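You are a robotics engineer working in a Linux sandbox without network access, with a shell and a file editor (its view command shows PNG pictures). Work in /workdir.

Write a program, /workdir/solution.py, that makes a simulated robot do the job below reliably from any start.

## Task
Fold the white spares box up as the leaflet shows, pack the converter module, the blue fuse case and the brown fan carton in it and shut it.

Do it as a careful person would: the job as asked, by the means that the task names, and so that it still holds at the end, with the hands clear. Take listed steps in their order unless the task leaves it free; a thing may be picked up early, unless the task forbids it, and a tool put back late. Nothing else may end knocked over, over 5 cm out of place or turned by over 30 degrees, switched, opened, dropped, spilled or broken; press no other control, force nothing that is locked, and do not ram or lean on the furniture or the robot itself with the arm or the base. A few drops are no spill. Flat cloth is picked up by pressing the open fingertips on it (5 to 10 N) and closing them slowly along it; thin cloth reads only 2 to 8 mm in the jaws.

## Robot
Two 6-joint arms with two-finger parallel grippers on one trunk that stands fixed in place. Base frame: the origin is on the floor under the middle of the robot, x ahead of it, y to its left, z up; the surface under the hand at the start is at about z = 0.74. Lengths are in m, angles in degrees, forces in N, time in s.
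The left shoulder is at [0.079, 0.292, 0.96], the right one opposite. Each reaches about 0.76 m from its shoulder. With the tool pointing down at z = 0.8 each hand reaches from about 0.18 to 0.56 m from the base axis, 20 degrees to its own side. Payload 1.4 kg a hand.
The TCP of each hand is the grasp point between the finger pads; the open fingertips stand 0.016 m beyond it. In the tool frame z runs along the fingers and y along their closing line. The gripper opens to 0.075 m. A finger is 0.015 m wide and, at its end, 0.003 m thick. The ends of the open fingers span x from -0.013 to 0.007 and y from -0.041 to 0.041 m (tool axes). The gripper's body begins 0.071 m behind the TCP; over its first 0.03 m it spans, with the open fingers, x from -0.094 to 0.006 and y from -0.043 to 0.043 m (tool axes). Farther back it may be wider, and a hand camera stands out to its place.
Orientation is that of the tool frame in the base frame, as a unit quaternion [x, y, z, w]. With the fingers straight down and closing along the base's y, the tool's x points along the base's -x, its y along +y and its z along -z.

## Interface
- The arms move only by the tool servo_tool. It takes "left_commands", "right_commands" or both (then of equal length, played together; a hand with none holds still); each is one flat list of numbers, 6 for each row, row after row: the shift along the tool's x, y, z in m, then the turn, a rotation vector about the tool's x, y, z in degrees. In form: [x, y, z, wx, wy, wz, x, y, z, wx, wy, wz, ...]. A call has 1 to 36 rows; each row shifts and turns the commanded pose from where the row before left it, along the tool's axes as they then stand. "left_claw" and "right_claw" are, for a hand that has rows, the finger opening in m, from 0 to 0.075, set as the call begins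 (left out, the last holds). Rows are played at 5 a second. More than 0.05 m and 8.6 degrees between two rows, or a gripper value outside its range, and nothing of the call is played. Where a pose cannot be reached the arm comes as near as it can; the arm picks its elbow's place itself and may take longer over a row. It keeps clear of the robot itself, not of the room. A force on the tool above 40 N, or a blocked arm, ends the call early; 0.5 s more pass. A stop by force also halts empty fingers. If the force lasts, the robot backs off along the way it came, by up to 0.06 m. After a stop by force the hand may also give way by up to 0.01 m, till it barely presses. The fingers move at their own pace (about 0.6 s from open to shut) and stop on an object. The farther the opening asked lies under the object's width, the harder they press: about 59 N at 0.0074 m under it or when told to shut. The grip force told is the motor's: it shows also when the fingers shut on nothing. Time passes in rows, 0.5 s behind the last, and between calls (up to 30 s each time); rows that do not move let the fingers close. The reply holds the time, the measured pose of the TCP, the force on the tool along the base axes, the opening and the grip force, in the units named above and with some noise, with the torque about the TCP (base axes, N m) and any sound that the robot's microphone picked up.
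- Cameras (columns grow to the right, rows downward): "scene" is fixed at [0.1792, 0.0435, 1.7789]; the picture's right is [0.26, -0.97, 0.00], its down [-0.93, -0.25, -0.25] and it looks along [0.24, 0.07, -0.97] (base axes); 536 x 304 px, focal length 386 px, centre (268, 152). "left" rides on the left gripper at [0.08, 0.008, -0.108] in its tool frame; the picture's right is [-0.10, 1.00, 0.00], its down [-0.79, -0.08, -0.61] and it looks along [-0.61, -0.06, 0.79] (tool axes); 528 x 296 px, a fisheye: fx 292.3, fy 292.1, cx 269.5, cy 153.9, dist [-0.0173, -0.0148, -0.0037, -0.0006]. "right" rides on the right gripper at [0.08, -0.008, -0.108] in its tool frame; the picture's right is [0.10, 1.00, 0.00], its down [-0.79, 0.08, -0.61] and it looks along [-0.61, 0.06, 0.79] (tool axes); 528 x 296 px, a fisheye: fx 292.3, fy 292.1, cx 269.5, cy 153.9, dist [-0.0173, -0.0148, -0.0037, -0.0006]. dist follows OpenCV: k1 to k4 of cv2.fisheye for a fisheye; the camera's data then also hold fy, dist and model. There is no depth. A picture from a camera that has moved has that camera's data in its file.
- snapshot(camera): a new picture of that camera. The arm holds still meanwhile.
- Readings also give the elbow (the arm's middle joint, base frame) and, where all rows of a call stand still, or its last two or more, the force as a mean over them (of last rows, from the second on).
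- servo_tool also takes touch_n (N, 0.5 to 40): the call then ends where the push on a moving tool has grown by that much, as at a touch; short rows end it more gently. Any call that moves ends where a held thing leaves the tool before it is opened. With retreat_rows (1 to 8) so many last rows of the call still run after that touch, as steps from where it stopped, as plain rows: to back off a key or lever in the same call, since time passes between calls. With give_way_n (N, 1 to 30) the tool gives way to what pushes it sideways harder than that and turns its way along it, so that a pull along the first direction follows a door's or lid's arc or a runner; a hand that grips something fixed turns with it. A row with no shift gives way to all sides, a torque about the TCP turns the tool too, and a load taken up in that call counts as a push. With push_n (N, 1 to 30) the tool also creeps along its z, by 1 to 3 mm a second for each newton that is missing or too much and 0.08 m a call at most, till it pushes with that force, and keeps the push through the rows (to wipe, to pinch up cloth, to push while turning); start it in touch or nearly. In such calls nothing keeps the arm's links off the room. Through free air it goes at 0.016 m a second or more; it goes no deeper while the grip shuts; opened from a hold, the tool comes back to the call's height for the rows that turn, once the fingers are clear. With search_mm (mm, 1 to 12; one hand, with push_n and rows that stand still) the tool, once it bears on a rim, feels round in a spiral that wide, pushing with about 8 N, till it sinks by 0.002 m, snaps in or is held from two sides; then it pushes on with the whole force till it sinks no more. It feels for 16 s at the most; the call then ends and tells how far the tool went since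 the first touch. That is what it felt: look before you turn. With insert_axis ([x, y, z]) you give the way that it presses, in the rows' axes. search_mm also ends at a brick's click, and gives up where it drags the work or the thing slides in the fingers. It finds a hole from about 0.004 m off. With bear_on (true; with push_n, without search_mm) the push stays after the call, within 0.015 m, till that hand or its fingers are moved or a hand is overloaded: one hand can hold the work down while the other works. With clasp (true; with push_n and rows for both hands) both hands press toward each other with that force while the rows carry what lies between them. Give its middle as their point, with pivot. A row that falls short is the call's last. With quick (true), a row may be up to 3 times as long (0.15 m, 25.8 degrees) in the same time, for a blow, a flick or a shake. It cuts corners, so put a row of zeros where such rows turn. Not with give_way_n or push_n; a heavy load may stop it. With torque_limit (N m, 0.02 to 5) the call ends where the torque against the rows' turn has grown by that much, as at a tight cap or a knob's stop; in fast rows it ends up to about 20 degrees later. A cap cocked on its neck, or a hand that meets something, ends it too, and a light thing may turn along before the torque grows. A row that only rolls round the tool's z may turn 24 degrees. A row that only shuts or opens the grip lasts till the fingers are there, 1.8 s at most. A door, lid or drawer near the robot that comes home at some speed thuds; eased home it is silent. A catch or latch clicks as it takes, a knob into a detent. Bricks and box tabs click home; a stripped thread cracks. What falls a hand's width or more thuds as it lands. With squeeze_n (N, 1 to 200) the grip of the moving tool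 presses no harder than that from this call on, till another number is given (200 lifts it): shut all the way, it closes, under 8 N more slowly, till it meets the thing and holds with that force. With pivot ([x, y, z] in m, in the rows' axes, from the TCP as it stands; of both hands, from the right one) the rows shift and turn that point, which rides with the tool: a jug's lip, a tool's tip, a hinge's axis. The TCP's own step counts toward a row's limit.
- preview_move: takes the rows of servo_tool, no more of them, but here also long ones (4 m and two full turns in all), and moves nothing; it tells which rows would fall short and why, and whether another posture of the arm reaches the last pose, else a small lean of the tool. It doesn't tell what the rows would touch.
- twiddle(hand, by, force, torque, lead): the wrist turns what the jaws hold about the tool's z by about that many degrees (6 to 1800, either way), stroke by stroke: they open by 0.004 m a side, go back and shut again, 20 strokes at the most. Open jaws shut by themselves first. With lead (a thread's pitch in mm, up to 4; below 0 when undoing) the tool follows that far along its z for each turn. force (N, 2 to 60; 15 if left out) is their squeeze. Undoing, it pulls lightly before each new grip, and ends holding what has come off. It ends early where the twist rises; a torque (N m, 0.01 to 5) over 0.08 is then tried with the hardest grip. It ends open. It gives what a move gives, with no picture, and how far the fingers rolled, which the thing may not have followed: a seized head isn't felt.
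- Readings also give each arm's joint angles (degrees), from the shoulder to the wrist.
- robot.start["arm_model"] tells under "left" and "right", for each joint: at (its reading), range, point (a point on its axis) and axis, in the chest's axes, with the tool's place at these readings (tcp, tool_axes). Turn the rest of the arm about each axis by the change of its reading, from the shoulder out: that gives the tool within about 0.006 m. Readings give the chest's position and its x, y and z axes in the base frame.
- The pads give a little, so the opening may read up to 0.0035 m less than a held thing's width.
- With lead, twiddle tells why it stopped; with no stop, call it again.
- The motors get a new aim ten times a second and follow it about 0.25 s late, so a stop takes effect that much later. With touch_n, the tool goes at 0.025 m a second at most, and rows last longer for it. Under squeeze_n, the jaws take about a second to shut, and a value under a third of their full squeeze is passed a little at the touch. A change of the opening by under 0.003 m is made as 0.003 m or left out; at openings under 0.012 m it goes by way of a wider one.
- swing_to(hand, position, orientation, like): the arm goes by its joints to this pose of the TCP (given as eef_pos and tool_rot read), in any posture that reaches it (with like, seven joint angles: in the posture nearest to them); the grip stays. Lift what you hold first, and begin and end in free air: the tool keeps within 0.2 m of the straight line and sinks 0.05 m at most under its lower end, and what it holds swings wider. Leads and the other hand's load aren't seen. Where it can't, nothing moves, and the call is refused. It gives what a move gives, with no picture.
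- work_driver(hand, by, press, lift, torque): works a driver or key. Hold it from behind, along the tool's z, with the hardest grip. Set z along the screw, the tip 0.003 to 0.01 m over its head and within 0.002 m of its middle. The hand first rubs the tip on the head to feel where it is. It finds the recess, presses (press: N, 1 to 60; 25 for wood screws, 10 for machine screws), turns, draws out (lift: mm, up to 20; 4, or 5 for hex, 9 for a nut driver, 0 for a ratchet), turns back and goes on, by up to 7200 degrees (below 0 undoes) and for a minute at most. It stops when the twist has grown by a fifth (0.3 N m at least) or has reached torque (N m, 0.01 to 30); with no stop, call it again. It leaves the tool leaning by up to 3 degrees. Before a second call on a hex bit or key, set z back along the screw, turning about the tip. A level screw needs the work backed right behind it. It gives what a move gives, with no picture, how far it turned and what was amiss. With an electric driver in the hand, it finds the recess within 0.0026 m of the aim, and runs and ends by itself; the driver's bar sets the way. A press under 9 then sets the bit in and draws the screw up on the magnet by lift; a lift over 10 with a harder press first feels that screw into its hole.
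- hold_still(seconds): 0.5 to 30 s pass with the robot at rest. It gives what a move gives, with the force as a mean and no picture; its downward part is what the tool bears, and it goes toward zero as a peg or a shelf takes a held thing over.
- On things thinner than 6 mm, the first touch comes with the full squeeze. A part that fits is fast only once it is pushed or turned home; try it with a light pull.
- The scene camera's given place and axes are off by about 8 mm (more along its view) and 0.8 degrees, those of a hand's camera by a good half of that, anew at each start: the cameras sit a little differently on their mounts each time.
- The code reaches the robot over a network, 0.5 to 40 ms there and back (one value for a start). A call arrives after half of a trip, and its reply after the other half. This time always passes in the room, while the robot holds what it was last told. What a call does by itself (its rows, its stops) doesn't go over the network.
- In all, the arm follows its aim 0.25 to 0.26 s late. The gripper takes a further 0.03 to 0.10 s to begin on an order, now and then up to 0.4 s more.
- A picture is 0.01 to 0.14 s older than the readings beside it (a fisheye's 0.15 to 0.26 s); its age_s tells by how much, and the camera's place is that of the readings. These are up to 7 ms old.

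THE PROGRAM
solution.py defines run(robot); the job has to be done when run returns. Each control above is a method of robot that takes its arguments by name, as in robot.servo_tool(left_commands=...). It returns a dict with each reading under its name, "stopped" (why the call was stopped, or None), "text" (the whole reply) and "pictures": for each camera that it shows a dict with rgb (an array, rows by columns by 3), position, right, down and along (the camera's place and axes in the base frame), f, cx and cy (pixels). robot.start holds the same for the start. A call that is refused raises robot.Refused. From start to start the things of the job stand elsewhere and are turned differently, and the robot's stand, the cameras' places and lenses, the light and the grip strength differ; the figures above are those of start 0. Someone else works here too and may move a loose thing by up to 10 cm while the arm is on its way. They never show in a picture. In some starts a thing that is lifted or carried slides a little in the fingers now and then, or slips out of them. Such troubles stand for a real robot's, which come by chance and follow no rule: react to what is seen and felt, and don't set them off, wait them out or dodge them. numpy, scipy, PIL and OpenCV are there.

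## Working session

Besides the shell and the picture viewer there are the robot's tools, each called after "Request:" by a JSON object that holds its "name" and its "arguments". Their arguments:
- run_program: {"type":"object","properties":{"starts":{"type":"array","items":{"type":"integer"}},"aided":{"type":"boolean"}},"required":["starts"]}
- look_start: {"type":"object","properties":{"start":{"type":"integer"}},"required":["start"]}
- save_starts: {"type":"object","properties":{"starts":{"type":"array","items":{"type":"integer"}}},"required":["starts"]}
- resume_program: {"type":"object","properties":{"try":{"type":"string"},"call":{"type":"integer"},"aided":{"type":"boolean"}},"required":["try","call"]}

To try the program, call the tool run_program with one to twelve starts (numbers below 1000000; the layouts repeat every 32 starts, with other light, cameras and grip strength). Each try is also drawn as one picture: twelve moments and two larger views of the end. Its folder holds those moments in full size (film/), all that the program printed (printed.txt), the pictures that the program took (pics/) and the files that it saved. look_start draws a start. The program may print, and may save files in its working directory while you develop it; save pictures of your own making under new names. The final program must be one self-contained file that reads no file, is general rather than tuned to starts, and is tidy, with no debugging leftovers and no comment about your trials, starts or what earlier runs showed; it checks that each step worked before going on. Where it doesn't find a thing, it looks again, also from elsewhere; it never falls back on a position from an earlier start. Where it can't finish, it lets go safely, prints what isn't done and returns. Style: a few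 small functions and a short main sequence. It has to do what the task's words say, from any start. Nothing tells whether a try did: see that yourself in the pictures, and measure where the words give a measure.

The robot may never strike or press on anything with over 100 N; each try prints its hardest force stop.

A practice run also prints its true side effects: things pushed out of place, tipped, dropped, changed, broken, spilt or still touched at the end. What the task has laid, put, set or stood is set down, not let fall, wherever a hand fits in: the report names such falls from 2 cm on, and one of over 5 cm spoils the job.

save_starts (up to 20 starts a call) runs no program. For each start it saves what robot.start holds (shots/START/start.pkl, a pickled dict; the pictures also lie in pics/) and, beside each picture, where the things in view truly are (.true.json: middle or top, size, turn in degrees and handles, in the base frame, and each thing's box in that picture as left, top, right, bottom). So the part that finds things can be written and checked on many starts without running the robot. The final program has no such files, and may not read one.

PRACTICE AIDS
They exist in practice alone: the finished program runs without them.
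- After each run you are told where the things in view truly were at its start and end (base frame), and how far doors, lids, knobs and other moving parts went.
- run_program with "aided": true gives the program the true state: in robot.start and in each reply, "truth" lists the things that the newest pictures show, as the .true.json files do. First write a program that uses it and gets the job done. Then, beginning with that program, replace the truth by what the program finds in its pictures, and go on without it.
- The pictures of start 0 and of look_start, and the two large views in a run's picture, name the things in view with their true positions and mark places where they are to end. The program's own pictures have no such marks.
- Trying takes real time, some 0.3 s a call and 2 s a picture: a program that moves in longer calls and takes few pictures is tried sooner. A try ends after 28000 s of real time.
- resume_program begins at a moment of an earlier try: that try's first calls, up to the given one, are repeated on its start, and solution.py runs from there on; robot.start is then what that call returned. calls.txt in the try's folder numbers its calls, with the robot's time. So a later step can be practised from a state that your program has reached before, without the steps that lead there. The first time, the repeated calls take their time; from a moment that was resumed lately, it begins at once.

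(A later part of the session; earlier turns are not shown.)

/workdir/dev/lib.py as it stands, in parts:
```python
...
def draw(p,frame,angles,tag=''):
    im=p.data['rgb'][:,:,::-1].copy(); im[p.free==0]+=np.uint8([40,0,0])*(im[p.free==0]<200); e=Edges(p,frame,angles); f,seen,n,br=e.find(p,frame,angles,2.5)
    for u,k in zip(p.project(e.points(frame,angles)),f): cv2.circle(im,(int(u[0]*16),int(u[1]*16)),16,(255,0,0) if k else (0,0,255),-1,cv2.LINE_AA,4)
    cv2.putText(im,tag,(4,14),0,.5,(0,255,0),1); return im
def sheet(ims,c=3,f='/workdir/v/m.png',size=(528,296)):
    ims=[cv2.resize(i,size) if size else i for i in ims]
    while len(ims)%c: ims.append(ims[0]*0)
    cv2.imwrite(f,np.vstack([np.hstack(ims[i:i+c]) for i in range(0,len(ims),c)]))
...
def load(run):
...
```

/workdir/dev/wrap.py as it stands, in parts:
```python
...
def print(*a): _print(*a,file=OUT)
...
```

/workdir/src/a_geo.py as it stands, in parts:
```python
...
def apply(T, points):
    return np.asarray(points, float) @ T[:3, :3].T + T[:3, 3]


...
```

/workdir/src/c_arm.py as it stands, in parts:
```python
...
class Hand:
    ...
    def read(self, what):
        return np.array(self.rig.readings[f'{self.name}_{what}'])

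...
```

View /workdir/v/m.png

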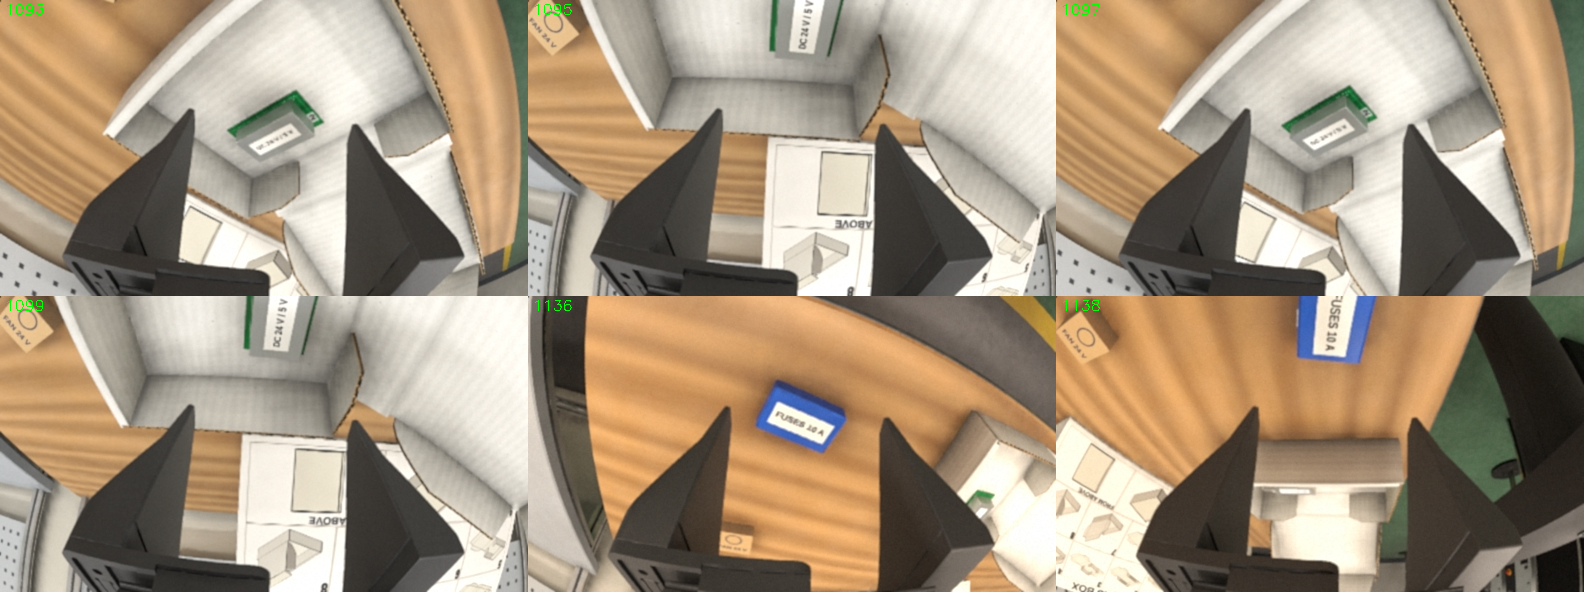

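```bash
cd /workdir; grep "^##" runs/094_start28/out.txt | sed -n 5,20p | sed 's/real [0-9]* //; s/ eb. [0-9]*//g' | cut -c1-110; for s in 0 7 22; do grep "^##" runs/094_start$s/out.txt | sed -n 5,10p | sed 's/real [0-9]* //; s/ eb. [0-9]*//g' | cut -c1-110; done; cat > /tmp/a.py <<'E'
exec(open('/workdir/dev/lib.py').read())
L=load('094_start28'); P={p['n']:p for p in L['pics']}; ims=[]
for n in (684,752,832,910,939,941):
    p=P[n]; f=p['fit']; ims.append(draw(p['pic'],f[0],f[1],str(n)))
sheet(ims)
E
python3 /tmp/a.py
```

```text
## 589 crease_top t=1184 iw 10 wt 53 efL 83 fw 9 sL 82 efR 83 sR 80
## 635 raise_front t=1246 iw 10 wt 48 efL 84 fw 53 sL 80 efR 85 sR 79
## 671 roll_over t=1276 iw 65 wt 95 efL 90 fw 89 sL 90 efR 90 sR 90
## 680 pinch_home t=1311 iw 109 wt 70 efL 90 fw 90 sL 88 efR 90 sR 88
## 684 front_stands=True t=1320 iw 108 wt 70 efL 90 fw 90 sL 88 efR 90 sR 88
## 714 press_roll=False t=1390 iw 106 wt 70 efL 90 fw 90 sL 88 efR 90 sR 88
## 746 pinch_home t=1450 iw 55 wt 55 efL 84 fw 53 sL 82 efR 85 sR 82
## 752 front_stands=True t=1464 iw 55 wt 55 efL 84 fw 53 sL 82 efR 85 sR 82
## 786 press_roll=False t=1536 iw 64 wt 56 efL 80 fw 13 sL 82 efR 80 sR 80
## 826 pinch_home t=1605 iw 64 wt 56 efL 82 fw 13 sL 82 efR 82 sR 80
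## 832 front_stands=True t=1619 iw 64 wt 56 efL 82 fw 13 sL 82 efR 82 sR 80
## 862 press_roll=False t=1687 iw 64 wt 54 efL 82 fw 13 sL 82 efR 82 sR 80
## 904 pinch_home t=1763 iw 64 wt 56 efL 82 fw 13 sL 82 efR 82 sR 80
## 910 front_stands=True t=1778 iw 64 wt 56 efL 82 fw 13 sL 82 efR 82 sR 80
## 937 press_roll=False t=1844 iw 64 wt 54 efL 82 fw 13 sL 81 efR 82 sR 80
## 941 front_stands=True t=1853 iw 64 wt 54 efL 82 fw 13 sL 81 efR 82 sR 80
## 596 crease_top t=1247 iw 6 wt 55 efL 83 fw 9 efR 84 sL 80 sR 82
## 640 raise_front t=1309 iw 6 wt 51 efL 84 fw 53 efR 84 sL 80 sR 81
## 673 roll_over t=1337 iw 79 wt 86 efL 90 fw 89 efR 90 sL 90 sR 90
## 682 pinch_home t=1372 iw 104 wt 75 efL 90 fw 90 efR 90 sL 88 sR 88
## 690 front_stands=True t=1385 iw 103 wt 76 efL 90 fw 90 efR 90 sL 88 sR 88
## 699 press_roll=True t=1409 iw 94 wt 85 efL 90 fw 90 efR 90 sL 89 sR 89
## 562 crease_top t=1142 sL 82 efL 84 fw 9 sR 83 wt 52 iw 10 efR 84
## 607 raise_front t=1205 sL 81 efL 84 fw 49 sR 82 wt 52 iw 10 efR 84
## 640 roll_over t=1238 sL 90 efL 90 fw 89 sR 90 wt 95 iw 65 efR 90
## 649 pinch_home t=1274 sL 89 efL 90 fw 90 sR 89 wt 76 iw 103 efR 90
## 657 front_stands=True t=1287 sL 89 efL 90 fw 90 sR 89 wt 76 iw 103 efR 90
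## 667 press_roll=True t=1312 sL 89 efL 90 fw 90 sR 89 wt 90 iw 89 efR 90
## 673 crease_top t=1373 efR 84 iw 6 wt 57 fw 9 sR 83 efL 84 sL 80
## 715 raise_front t=1432 efR 84 iw 6 wt 54 fw 50 sR 82 efL 84 sL 79
## 748 roll_over t=1462 efR 90 iw 76 wt 87 fw 89 sR 89 efL 90 sL 89
## 758 pinch_home t=1498 efR 90 iw 103 wt 76 fw 90 sR 88 efL 90 sL 88
## 766 front_stands=True t=1511 efR 90 iw 102 wt 77 fw 90 sR 89 efL 90 sL 89
## 775 press_roll=True t=1535 efR 90 iw 90 wt 89 fw 90 sR 89 efL 90 sL 89
```

View /workdir/v/m.png

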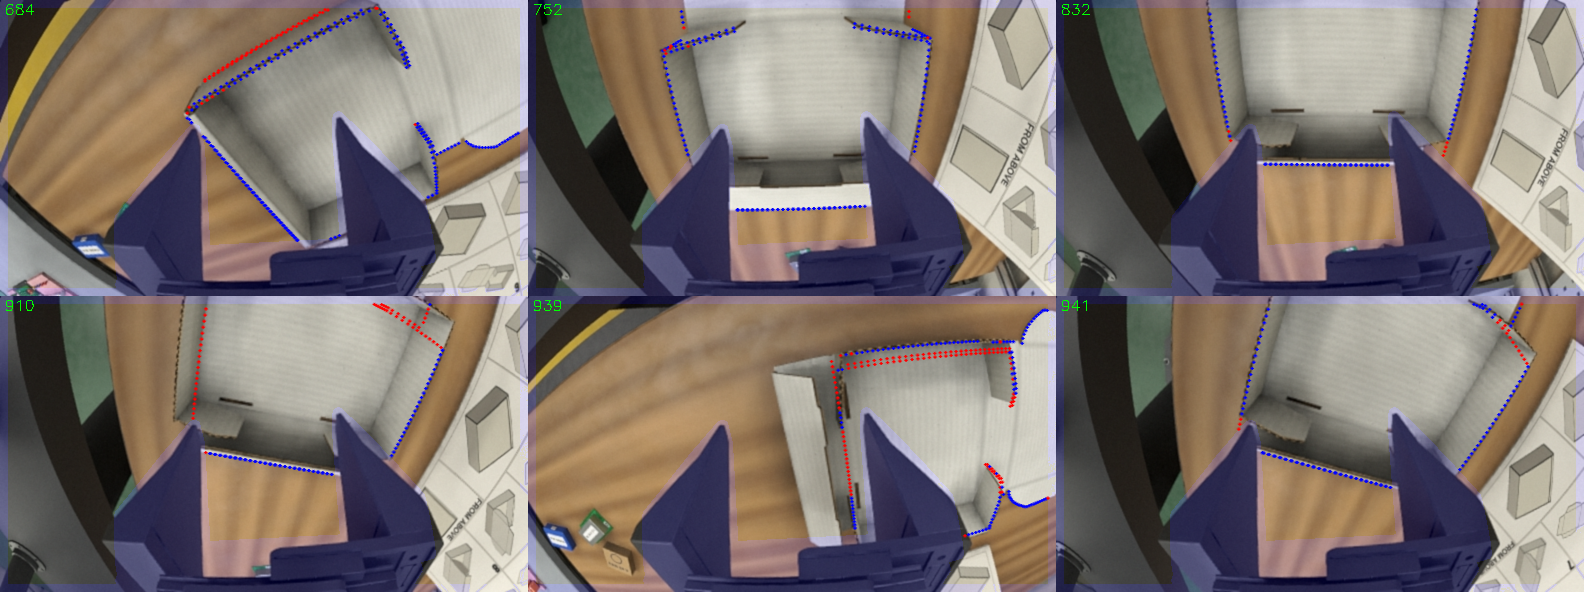

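```bash
cd /workdir; python3 - <<'E'
exec(open('/workdir/dev/lib.py').read())
for run in('094_start28','094_start0','094_start7','094_start22','090'):
  print(run); k=0
  for l in pickle.load(open(glob.glob('/workdir/runs/%s*/log.pkl'%run)[0],'rb'))['log']:
    if 'pinch_home' in l['by'] and 'clock' in l['r']:
        r=l['r']; g=1000*r['right_finger_gap']; t=apply(inv(l['frame'])@l['poses'][1],[[0,g/2,TIP],[0,-g/2,TIP]]); k+=1
        if k<9 and k not in(3,5): print('  ',l['n'],t[:,1:].ravel(),'g%.1f f%.0f'%(g,r['right_grasp_force']),np.round(r['right_force']),*['%s%.1f'%(x,l['ang'][x]) for x in('fw','wt','iw') if x in l['ang']])
E
```

```text
094_start28
   672 [-68.7  13.6 -86.9  13.3] g18.2 f29 [-0. -1.  6.] fw89.1 wt82.3 iw83.9
   673 [-68.9  13.6 -86.8  13.4] g17.9 f28 [-2. -1.  5.] fw89.1 wt81.5 iw85.0
   675 [-76.7  11.7 -86.3  11.7] g9.6 f27 [ 1.  1. 11.] fw89.9 wt69.5 iw108.9
   677 [-78.    9.2 -87.    9.3] g9.0 f28 [ 1. -0. 18.] fw89.9 wt71.0 iw109.1
   678 [-77.6  14.3 -86.6  14.4] g9.0 f28 [-1. -2.  0.] fw89.9 wt71.4 iw108.7
   679 [-60.5  15.7 -96.3  15.5] g35.8 f0 [0. 1. 0.] fw89.8 wt69.6 iw108.9
094_start0
   674 [-68.    9.1 -86.2   8.8] g18.2 f24 [ 0. -2.  3.] fw88.9 wt79.9 iw87.8
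   675 [-73.7   9.5 -86.2   9.5] g12.5 f23 [1. 1. 4.] fw89.5 wt70.6 iw104.2
   677 [-77.5   6.7 -86.5   6.8] g9.0 f28 [ 2.  1. 12.] fw89.9 wt71.2 iw109.0
   679 [-78.3   4.2 -87.3   4.3] g9.0 f28 [ 2.  2. 18.] fw89.9 wt72.2 iw108.0
   680 [-77.5  10.1 -86.5  10.2] g9.0 f28 [-1. -2.  0.] fw89.9 wt72.7 iw107.5
   681 [ -65.9    8.2 -101.7    8.6] g35.8 f0 [-1. -2.  0.] fw89.7 wt74.4 iw104.5
094_start7
   641 [-63.9  11.7 -81.8  11.1] g17.9 f21 [-1. -0.  4.] fw88.9 wt78.7 iw89.8
   642 [-66.4  11.8 -81.2  11.4] g14.8 f25 [2. 2. 4.] fw89.2 wt73.0 iw99.2
   644 [-73.1   9.6 -82.2   9.5] g9.1 f27 [ 2.  2. 12.] fw89.9 wt71.1 iw109.0
   646 [-74.8   7.9 -83.9   7.8] g9.1 f26 [ 3.  3. 19.] fw89.8 wt73.5 iw106.7
   647 [-72.4  11.7 -81.5  11.6] g9.1 f26 [ 0.  0. -1.] fw89.8 wt73.8 iw106.4
   648 [-61.5  11.4 -97.6  11.2] g36.1 f0 [-1. -1. -0.] fw89.7 wt75.4 iw103.6
094_start22
   749 [-71.1   6.9 -85.9   6.7] g14.8 f0 [0. 1. 0.] fw89.8 wt69.6 iw108.7
   750 [-71.4   6.6 -86.2   6.4] g14.8 f0 [-0. -0.  0.] fw89.8 wt69.6 iw108.8
   752 [-76.6   3.5 -85.2   3.6] g8.6 f32 [-1. -1. 12.] fw89.9 wt71.0 iw109.2
   754 [-77.7   1.8 -86.3   1.9] g8.6 f32 [-3. -2. 18.] fw89.9 wt71.4 iw108.7
   755 [-77.5   1.9 -86.1   2. ] g8.6 f31 [-0. -0. 18.] fw89.9 wt71.9 iw108.3
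   756 [-75.2   5.9 -83.8   5.9] g8.6 f31 [-1. -3. -1.] fw89.9 wt71.9 iw108.2
090
   674 [-64.6  13.1 -82.8  12.5] g18.2 f28 [ 0. -3.  3.] fw88.9 wt79.9 iw87.9
   675 [-65.   13.1 -82.7  12.6] g17.8 f26 [-0. -2.  3.] fw88.9 wt79.1 iw89.2
   677 [-72.7  10.9 -81.6  10.7] g8.9 f26 [ 1. -1. 12.] fw89.9 wt71.1 iw109.0
   679 [-73.9   8.6 -82.8   8.5] g8.9 f27 [-0.  0. 18.] fw89.8 wt73.1 iw107.1
   680 [-73.2  13.4 -82.1  13.2] g8.9 f26 [-0. -1. -0.] fw89.8 wt73.3 iw106.9
   681 [-57.6  15.1 -93.2  14. ] g35.6 f0 [-2. -2.  0.] fw89.7 wt75.0 iw104.0
```

```bash
cd /workdir; ls; wc src/*; cat src/a_geo.py src/c_arm.py
```

```text
dev
geo.py
last.sh
pics
runs
shots
solution.py
src
start0
v
  161   647  5132 src/a_geo.py
  199  1366 10216 src/b_box.py
  110   754  5883 src/bb_table.py
  334  1906 16325 src/c_arm.py
  185  1028  8698 src/d_rig.py
  183  1155  8402 src/e_move.py
  143   908  6410 src/f_fold.py
  150   666  5631 src/g_front.py
  177   851  6977 src/h_pack.py
   39   142  1400 src/z_main.py
 1681  9423 75074 total
"""Fold the white spares box as its leaflet shows, pack the three spare parts in it and shut it.

Lengths are in mm and angles in degrees. The box frame lies on the table under the middle of the
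box's floor, y toward the lid. A '+' in a panel's name means the +x side, away from the robot.
"""
import contextlib
import itertools

import cv2
import numpy as np
from scipy.ndimage import map_coordinates
from scipy.optimize import least_squares, minimize
from scipy.spatial.transform import Rotation

TABLE = 740.0   # height of the table top
CARD = 3.0      # thickness of the card
TIP = 15.4      # from the TCP to the fingertips
OPEN = 75.0     # widest opening of the fingers
X, Y, Z = np.eye(3)


class Trouble(Exception):
    """A step that can't be finished."""


# ---------------------------------------------------------------- geometry

def sin(degrees):
    return np.sin(np.radians(degrees))


def cos(degrees):
    return np.cos(np.radians(degrees))


def bearing(v):
    return np.degrees(np.arctan2(v[1], v[0]))


def wrap(degrees):
    return (degrees + 180) % 360 - 180


def unit(v):
    return v / (np.linalg.norm(v, axis=-1, keepdims=True) + 1e-12)


def rot(axis, degrees):
    return cv2.Rodrigues(np.asarray(axis, float) * np.radians(degrees))[0]


def square(axes):
    """Rounded axes made exactly square."""
    return Rotation.from_matrix(axes).as_matrix()


def pose(position, axes=np.eye(3)):
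    T = np.eye(4)
    T[:3, :3], T[:3, 3] = axes, position
    return T


def inv(T):
    return pose(-T[:3, :3].T @ T[:3, 3], T[:3, :3].T)


def apply(T, points):
    return np.asarray(points, float) @ T[:3, :3].T + T[:3, 3]


def turn_about(point, axis, degrees):
    R = rot(axis, degrees)
    return pose(point - R @ point, R)


def from_vector(v):
    """A pose from its shift and its rotation vector."""
    return pose(v[:3], rot(v[3:6], 1))


def to_vector(T):
    return np.r_[T[:3, 3], np.degrees(Rotation.from_matrix(T[:3, :3]).as_rotvec())]


def on_table(x, y, yaw=0.0):
    return pose([x, y, TABLE], rot(Z, yaw))


def place_of(T):
    """x, y and yaw of a pose."""
    return np.array([T[0, 3], T[1, 3], bearing(T[:, 0])])


def raised(T, height):
    return pose([0, 0, height]) @ T


def pointing(camera, lean=0.0, toward=None):
    """Tool axes: the camera at that bearing, the fingers down but for a lean toward a bearing."""
    down = rot(Z, camera) @ np.diag([1.0, -1.0, -1.0])
    toward = camera + 180 if toward is None else toward
    return rot([sin(toward), -cos(toward), 0], lean) @ down


def tip_at(point, axes, tip=(0, 0, TIP)):
    """The pose of the TCP that has a point of the tool at a given place."""
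    return pose(np.asarray(point, float) - axes @ tip, axes)


# ---------------------------------------------------------------- pictures

class Picture:
    """A picture with the pose and the lens of its camera."""

    def __init__(self, data, camera=None, white=None):
        self.data = data
        axes = np.column_stack([data['right'], data['down'], data['along']])
        given = pose(np.array(data['position']) * 1000, square(axes))
        self.camera = given if camera is None else camera
        self.focal = np.array([data['f'], data.get('fy', data['f'])])
        self.centre = np.array([data['cx'], data['cy']])
        rgb = data['rgb'].astype(np.float32) + 1
        lowest = rgb.min(axis=2)
        self.white = np.median(rgb[lowest >= np.percentile(lowest, 96)], axis=0) if white is None else white
        self.rgb = rgb / self.white
        self.free = np.zeros(rgb.shape[:2], np.uint8)
        self.free[8:-8, 8:-8] = 1

    def cover(self, corners):
        """Take what a convex body hides out of the free part of the picture."""
        a, b = np.array(list(itertools.combinations(corners, 2))).transpose(1, 0, 2)
        hull = cv2.convexHull(self.project(np.linspace(a, b, 6)).reshape(-1, 2).astype(np.int32))
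        cv2.fillConvexPoly(self.free, hull, 0)
        cv2.polylines(self.free, [hull], True, 0, 5)

    def shows(self, pixels):
        return map_coordinates(self.free, [pixels[..., 1], pixels[..., 0]], order=0) > 0

    def project(self, points):
        P = apply(inv(self.camera), points)
        if self.data.get('model') == 'fisheye':
            r = np.hypot(P[..., 0], P[..., 1]) + 1e-9
            t = np.minimum(np.arctan2(r, P[..., 2]), 1.45)
            scale = t * np.polyval([*self.data['dist'][::-1], 1], t * t) / r
        else:
            scale = 1 / np.maximum(P[..., 2], 1.0)
        return P[..., :2] * scale[..., None] * self.focal + self.centre

    def colours(self, pixels):
        """Red, green and blue as parts of white; zero outside the picture."""
        at = [pixels[..., 1], pixels[..., 0]]
        return [map_coordinates(self.rgb[..., c], at, order=1) for c in range(3)]

    def kinds(self, blur):
        """A map of the picture: 1 on white card, -1 on wood, 0 on anything else."""
        r, _, b = np.moveaxis(self.rgb, 2, 0)
        card = (b > 0.72 * r) & (b > 0.42)
        wood = (b < 0.64 * r) & (r > 0.3)
        return cv2.GaussianBlur(card.astype(np.float32) - wood, (0, 0), blur)



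# ---------------------------------------------------------------- arms and hands

JOINTS = [0, 1, 3, 4, 5, 6]                            # of the seven readings, those that move
STIFFNESS = np.array([80, 80, 80, 10, 10, 10]) * 17.45   # of the joints, N mm for each degree
MOST_GIVE = 115                                        # of the tool under a push, mm
MOST_TRIM = np.array([5, 5, 4, 20, 20, 8])
FINGERTIP = np.array([0, 0, TIP])
SEEN_TIPS = np.array([[7.2, -38.6, 12], [7.2, 38.6, 12]])   # ends of the open fingers as a camera sees them
FINGER = np.array([(7, 0, 14), (7, 2, 14), (-7, 0, 14), (7, 0, -58), (7, 22, -50), (-20, 32, -62),
                   (-55, 0, -40), (-55, 20, -45)])
PALM = np.array(list(itertools.product((7, -60), (-48, 48), (-66, -80))))
BULK = np.array([*itertools.product((-94, 6), (-43, 43), (-71, -101)),
                 *itertools.product((62, 100), (-25, 25), (-95, -128))])   # corners of gripper and camera


class Arm:
    """The kinematics of an arm."""

    def __init__(self, model, chest):
        self.home = np.array(model['at'])[JOINTS]
        self.limits = np.array(model['range'])[JOINTS].T
        self.points = apply(chest, 1000 * np.array(model['point'])[JOINTS])
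        self.axes = unit(np.array(model['axis'])[JOINTS]) @ chest[:3, :3].T
        self.tool = chest @ pose(1000 * np.array(model['tcp']), square(np.transpose(model['tool_axes'])))

    def chain(self, joints):
        """The pose of the TCP, and each joint's place and axis."""
        T, points, axes = np.eye(4), [], []
        for point, axis, angle in zip(self.points, self.axes, joints - self.home):
            points.append(apply(T, point))
            axes.append(T[:3, :3] @ axis)
            T = T @ turn_about(point, axis, angle)
        return T @ self.tool, np.array(points), np.array(axes)

    def forward(self, joints):
        return self.chain(joints)[0]

    def torques(self, joints, point, force):
        """What each joint gives to a force at a point of the tool."""
        T, points, axes = self.chain(joints)
        return np.cross(axes, apply(T, point) - points) @ force

    def inverse(self, goal, joints, offsets, lever=200):
        """The joint angles for a pose, found from the given ones, and by how much they miss it.

        A miss in orientation counts as the way that the end of the lever goes.
        """
        for _ in range(50):
            T, points, axes = self.chain(joints)
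            error = np.r_[goal[:3, 3] - T[:3, 3], lever * cv2.Rodrigues(goal[:3, :3] @ T[:3, :3].T)[0].ravel()]
            J, miss = np.radians(np.hstack([np.cross(axes, T[:3, 3] - points), lever * axes])), np.linalg.norm(error)
            for _ in range(2):
                step = np.linalg.solve(J @ J.T + (0.01 + miss / 12) * np.eye(6), J @ error)
                allowed = np.clip(joints + step, *(self.limits + offsets))
                J[(allowed == joints) & (step != 0)] = 0
            before, joints = joints, allowed
            if np.abs(joints - before).max() < 0.02:
                break
        return joints, miss


class Hand:
    """An arm with its gripper and camera. Poses are true ones; commands are in the terms of the readings."""

    def __init__(self, rig, name, start):
        self.rig, self.name = rig, name
        self.arm = Arm(start['arm_model'][name],
                       pose(1000 * np.array(start['chest position']), np.transpose(start['chest axes'])))
        self.offsets, self.trim = np.zeros((2, 6))
        self.command = self.reading
        self.mount = inv(self.reading) @ Picture(start['pictures'][name]).camera
        self.white, self.holding, self.adrift = None, False, False

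    def read(self, what):
        return np.array(self.rig.readings[f'{self.name}_{what}'])

    @property
    def reading(self):
        return pose(1000 * self.read('eef_pos'), Rotation.from_quat(self.read('tool_rot')).as_matrix())

    @property
    def joints(self):
        return self.read('joint angles')[JOINTS] + self.offsets

    @property
    def pose(self):
        return self.arm.forward(self.joints) @ inv(self.arm.forward(self.joints - self.offsets)) @ self.reading

    @property
    def gap(self):
        return 1000 * float(self.read('finger_gap'))

    @property
    def laden(self):
        return self.gap > 20 and self.read('grasp_force') > 8

    def radial(self, point):
        """The bearing of a point from the shoulder."""
        return bearing(point[:2] - self.arm.points[0, :2])

    def distance(self, points):
        """How far points lie from the shoulder, seen from above."""
        return np.linalg.norm((points - self.arm.points[0])[..., :2], axis=-1)

    def posture(self, goal):
        """The joint angles for any pose, and by how much they miss it."""
        heading = self.radial(goal[:3, 3]) * self.arm.axes[0, 2]
        roll = wrap(self.radial(goal[:3, 3]) + 180 - bearing(goal[:, 0])) * self.arm.axes[0, 2]
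        seed = np.clip(np.r_[heading, 25, 85, 60, 90, roll], *self.arm.limits)
        return self.arm.inverse(goal, seed, self.offsets)

    def ease(self, poses):
        """How well the arm runs through these poses: above 0 if clear of joint limits, table and trunk."""
        joints, scores = self.posture(poses[0])[0], [20]
        for T in poses:
            joints, miss = self.arm.inverse(T, joints, self.offsets)
            if miss > 1:
                return -miss
            bulk, wrist = np.vstack([apply(T, BULK), T[:3, 3]]), self.arm.chain(joints)[1][3:5]
            scores += [np.abs(self.arm.limits + self.offsets - joints).min() - 2, (joints[2] - self.offsets[2]) / 2,
                       bulk[:-1, 2].min() - TABLE - 15, wrist[:, 2].min() - TABLE - 60,
                       off_trunk(bulk) - 35, off_trunk(wrist) - 70,
                       self.distance(bulk).min() - 110]
        return min(scores)

    def choose(self, options, poses_of):
        """The easiest of some options, the earlier ones preferred, or None if the arm can do none."""
        best, best_score = None, -np.inf
        for rank, option in enumerate(options):
            handicap = 8 * rank / len(options)
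            if best_score >= 20 - handicap:
                break
            ease = self.ease(poses_of(option))
            if ease > 0 and ease - handicap > best_score:
                best, best_score = option, ease - handicap
        return best

    def lead(self, goal, force, point):
        """How far the soft joints' commands must lead a pose for a point of the tool to push with a force."""
        joints = self.arm.inverse(goal, self.joints, self.offsets)[0]
        give = self.arm.torques(joints, point, force) / STIFFNESS
        return give / max(1, np.linalg.norm((self.arm.forward(joints + give) - goal)[:3, 3]) / MOST_GIVE)

    def aim(self, goal, press=0.0, point=FINGERTIP):
        """The command that brings the arm to a pose while a point of the tool presses down."""
        joints = self.arm.inverse(goal, self.joints, self.offsets)[0]
        return self.arm.forward(joints - self.offsets + self.trim + self.lead(goal, -press * Z, point))

    def play(self, commands, gap=None, squeeze=200, still=0, step=30, turn=7):
        """Run through commands in rows; tells whether the last was reached without a stop."""
        way = [self.command]
        for T in commands:
            move = to_vector(inv(way[-1]) @ T)
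            count = int(max(np.linalg.norm(move[:3]) / step, np.linalg.norm(move[3:]) / turn)) + 1
            way += [way[-1] @ from_vector(move * (i + 1) / count) for i in range(count)]
        way += way[-1:] * still
        grip = {} if gap is None else {f'{self.name}_claw': float(np.clip(gap, 0, OPEN)) / 1000, 'squeeze_n': squeeze}
        for first in range(0, len(way) - 1, 36):
            part = way[first:first + 37]
            rows = [to_vector(inv(a) @ b) * [1e-3, 1e-3, 1e-3, 1, 1, 1] for a, b in zip(part, part[1:])]
            self.command = part[-1]
            if not self.rig.act('servo_tool', **{f'{self.name}_commands': np.ravel(rows).tolist()}, **grip):
                return False
        return True

    def go(self, *goals, press=0.0, **how):
        return self.play([self.aim(T, press) for T in goals], **how)

    def learn(self, goal, gain=0.7):
        """Trim the joints' commands by what the arm lags behind a pose."""
        lag = self.arm.inverse(goal, self.joints, self.offsets)[0] - self.joints
        self.trim = np.clip(self.trim + gain * lag, -MOST_TRIM, MOST_TRIM)

    def settle(self, goal, within=1.5, **how):
        """Go to a pose in free air and make up for friction and sag."""
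        self.go(goal, **how)
        for _ in range(4):
            if np.linalg.norm(apply(self.pose - goal, FINGERTIP)) > within:
                self.learn(goal)
                self.go(goal)

    def lift(self, height, **how):
        """Stop pressing and go straight up."""
        self.holding, self.trim = False, np.zeros(6)
        self.go(self.pose, raised(self.pose, height), step=20, **how)

    def travel(self, goal, gap=None, over=None):
        """Go anywhere, by way of a height over the table: if none is given, one that clears the box."""
        def high(joints):
            T = self.arm.forward(joints)
            T = raised(T, max(0, TABLE + (over or self.rig.height() + 55) - T[2, 3]))
            joints, miss = self.arm.inverse(T, joints, self.offsets)
            return joints if miss < 1 else self.arm.inverse(T, joints, self.offsets, 40)[0]

        if self.holding:
            self.lift(30)
        self.trim = np.zeros(6)
        last = self.posture(goal)[0]
        for _ in range(3):
            start, end = high(self.joints), high(last)
            way = [*map(high, np.linspace(start, end, int(np.abs(end - start).max() / 12) + 2)), last]
            if self.play([self.arm.forward(j - self.offsets) for j in way], gap, still=2, step=45, turn=8):
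                return self.realign()
            self.lift(40)
        raise Trouble(f"the {self.name} hand can't get to where it is needed")

    def realign(self):
        """A stop leaves the robot's own aim only roughly known; a move to an absolute pose sets it anew."""
        if self.adrift:
            with contextlib.suppress(self.rig.robot.Refused):
                self.adrift = not self.rig.act(
                    'swing_to', hand=self.name, position=(self.command[:3, 3] / 1000).tolist(),
                    orientation=Rotation.from_matrix(self.command[:3, :3]).as_quat().tolist(),
                    like=self.read('joint angles').tolist())
                self.rig.wait(0.5)

    def park(self):
        """Draw the hand back to its own side."""
        side = np.sign(self.arm.points[0, 1])
        rest = pose([260, 460 * side, TABLE + 260], pointing(180 + 40 * side))
        if np.linalg.norm(self.pose[:3, 3] - rest[:3, 3]) > 50:
            self.travel(rest, OPEN)

    def view(self, target, around=0.0, distance=320.0):
        """Point the camera at a place from about that far, and from so far round from the arm's own side."""
        def at(option):
            further, lean, swing = option
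            axes = pointing(self.radial(target) + 180 + around * swing, lean)
            return [tip_at(target, axes, apply(self.mount, [0, 0, distance + further]))]

        def clear(option):
            tcp = at(option)[0][:3, 3]
            return tcp[2] > TABLE + self.rig.height(tcp) + 40

        option = self.choose([*filter(clear, itertools.product((0, 50, 110, 180), (0, -12, 12, 24), (1, 0.5)))], at)
        if option:
            self.travel(*at(option), None if self.laden else OPEN)
        return option is not None

    def photo(self):
        """A picture of the hand's camera, the gripper's own parts taken out of it."""
        data = self.rig.call('snapshot', camera=self.name)['pictures'][self.name]
        picture = Picture(data, self.pose @ self.mount, self.white)
        for side in (1, -1):
            picture.cover(apply(self.pose, (FINGER + [0, self.gap / 2, 0]) * [1, side, 1]))
        picture.cover(apply(self.pose, PALM))
        return picture

    def press_on(self, grip, press, gap=0.0, lookout=None):
        """Set the fingers on the box in a pose given in its frame, and keep them pressed there."""
        self.travel(self.rig.frame @ (raised(grip, 85) if lookout is None else lookout), OPEN)
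        on = self.rig.look(self) @ grip
        self.go(raised(on, 60))
        self.settle(raised(on, 10), gap=gap)
        self.go(on, press=3, step=5)
        self.holding = self.go(on, press=press)


def off_trunk(points):
    """The least distance of some points from the beam that carries the shoulders."""
    return np.hypot(np.maximum(points[:, 0] - 167, 0), np.maximum(points[:, 2] - 860, 0)).min()


class Section:
    """Moves of a hand in an upright plane across the box, the fingers closing in that plane.

    A way point is (inward, up, gap, tilt[, press]): the place of one fingertip from the origin, the
    opening, the tilt of the gripper's body toward the inside, and a force downward.
    """

    def __init__(self, hand, origin, outward, camera, lean=0.0, finger='inner'):
        self.hand, self.origin, self.frame = hand, np.r_[origin, 0], hand.rig.frame
        self.out = rot(Z, outward) @ X
        self.axes = pointing(camera, lean)
        self.sign = -np.sign(self.axes[:, 1] @ self.out) * (1 if finger == 'inner' else -1)
        self.corner, self.last = 6.5 * np.sign(lean), None

    def tip(self, gap):
        return np.array([self.corner, self.sign * gap / 2, TIP])

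    def pose(self, inward, up, gap, tilt, *_):
        axes = rot(np.cross(self.out, Z), tilt) @ self.axes
        return self.frame @ tip_at(self.origin - inward * self.out + up * Z, axes, self.tip(gap))

    def hover(self, *point):
        """Come to a way point over the box and look where the box is."""
        self.hand.travel(self.pose(*point), gap=point[2])
        self.frame, self.last = self.hand.rig.look(self.hand), point

    def review(self, point, *creases):
        """Draw back to a way point and look what has become of some creases."""
        hand, rig = self.hand, self.hand.rig
        hand.travel(self.pose(*point), OPEN)
        if not rig.see(hand.photo(), creases):
            rig.inspect(hand, *creases, sideways=True)

    def go(self, *way, **how):
        self.last = way[-1][:4]
        return self.hand.play([self.hand.aim(self.pose(*w), sum(w[4:]), self.tip(w[2])) for w in way], **how)

    def settle(self, point, **how):
        self.hand.settle(self.pose(*point), **how)
        self.last = point

    def swing(self, crease, radius, last, gap, tilt):
        """Push a panel up round its crease to an angle, square to its face and only as hard as it takes."""
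        hand, free, force, before = self.hand, self.hand.trim, 2.0, 0.0
        for _ in range(50):
            tip = apply(inv(self.frame) @ hand.pose, self.tip(hand.gap)) - self.origin
            angle = bearing((tip @ self.out + crease[0], tip[2] - crease[1]))
            if angle >= last:
                return
            force, before = np.clip(force + (before + 4 - angle) / 5, 1, 13), angle
            ahead = min(angle + 8, last + 3)
            point = (crease[0] - radius * cos(ahead), crease[1] + radius * sin(ahead), gap, tilt)
            push = force * self.frame[:3, :3] @ (cos(ahead) * Z - sin(ahead) * self.out)
            hand.trim = free + hand.lead(self.pose(*point), push, self.tip(gap))
            self.go(point, gap=gap)

    def follow(self, *way, step=9, again=0):
        """Go through way points in short steps, making up after each for what the arm lags behind.

        A way point that is missed is tried again up to so many times.
        """
        for point in way:
            start, end = np.array(self.last), np.array(point)
            count = int(np.abs((end - start) * [1, 1, 0.7, 1.5]).max() / step) + 1
            for part in [*np.linspace(0, 1, count + 1)[1:], *[1] * again]:
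                w = start + (end - start) * part
                if self.go(w, gap=w[2] if abs(end[2] - start[2]) > 1 else None):
                    self.hand.learn(self.pose(*w))
                if part == 1 and np.linalg.norm(apply(self.hand.pose - self.pose(*w), self.tip(w[2]))) < 1.5:
                    break
```

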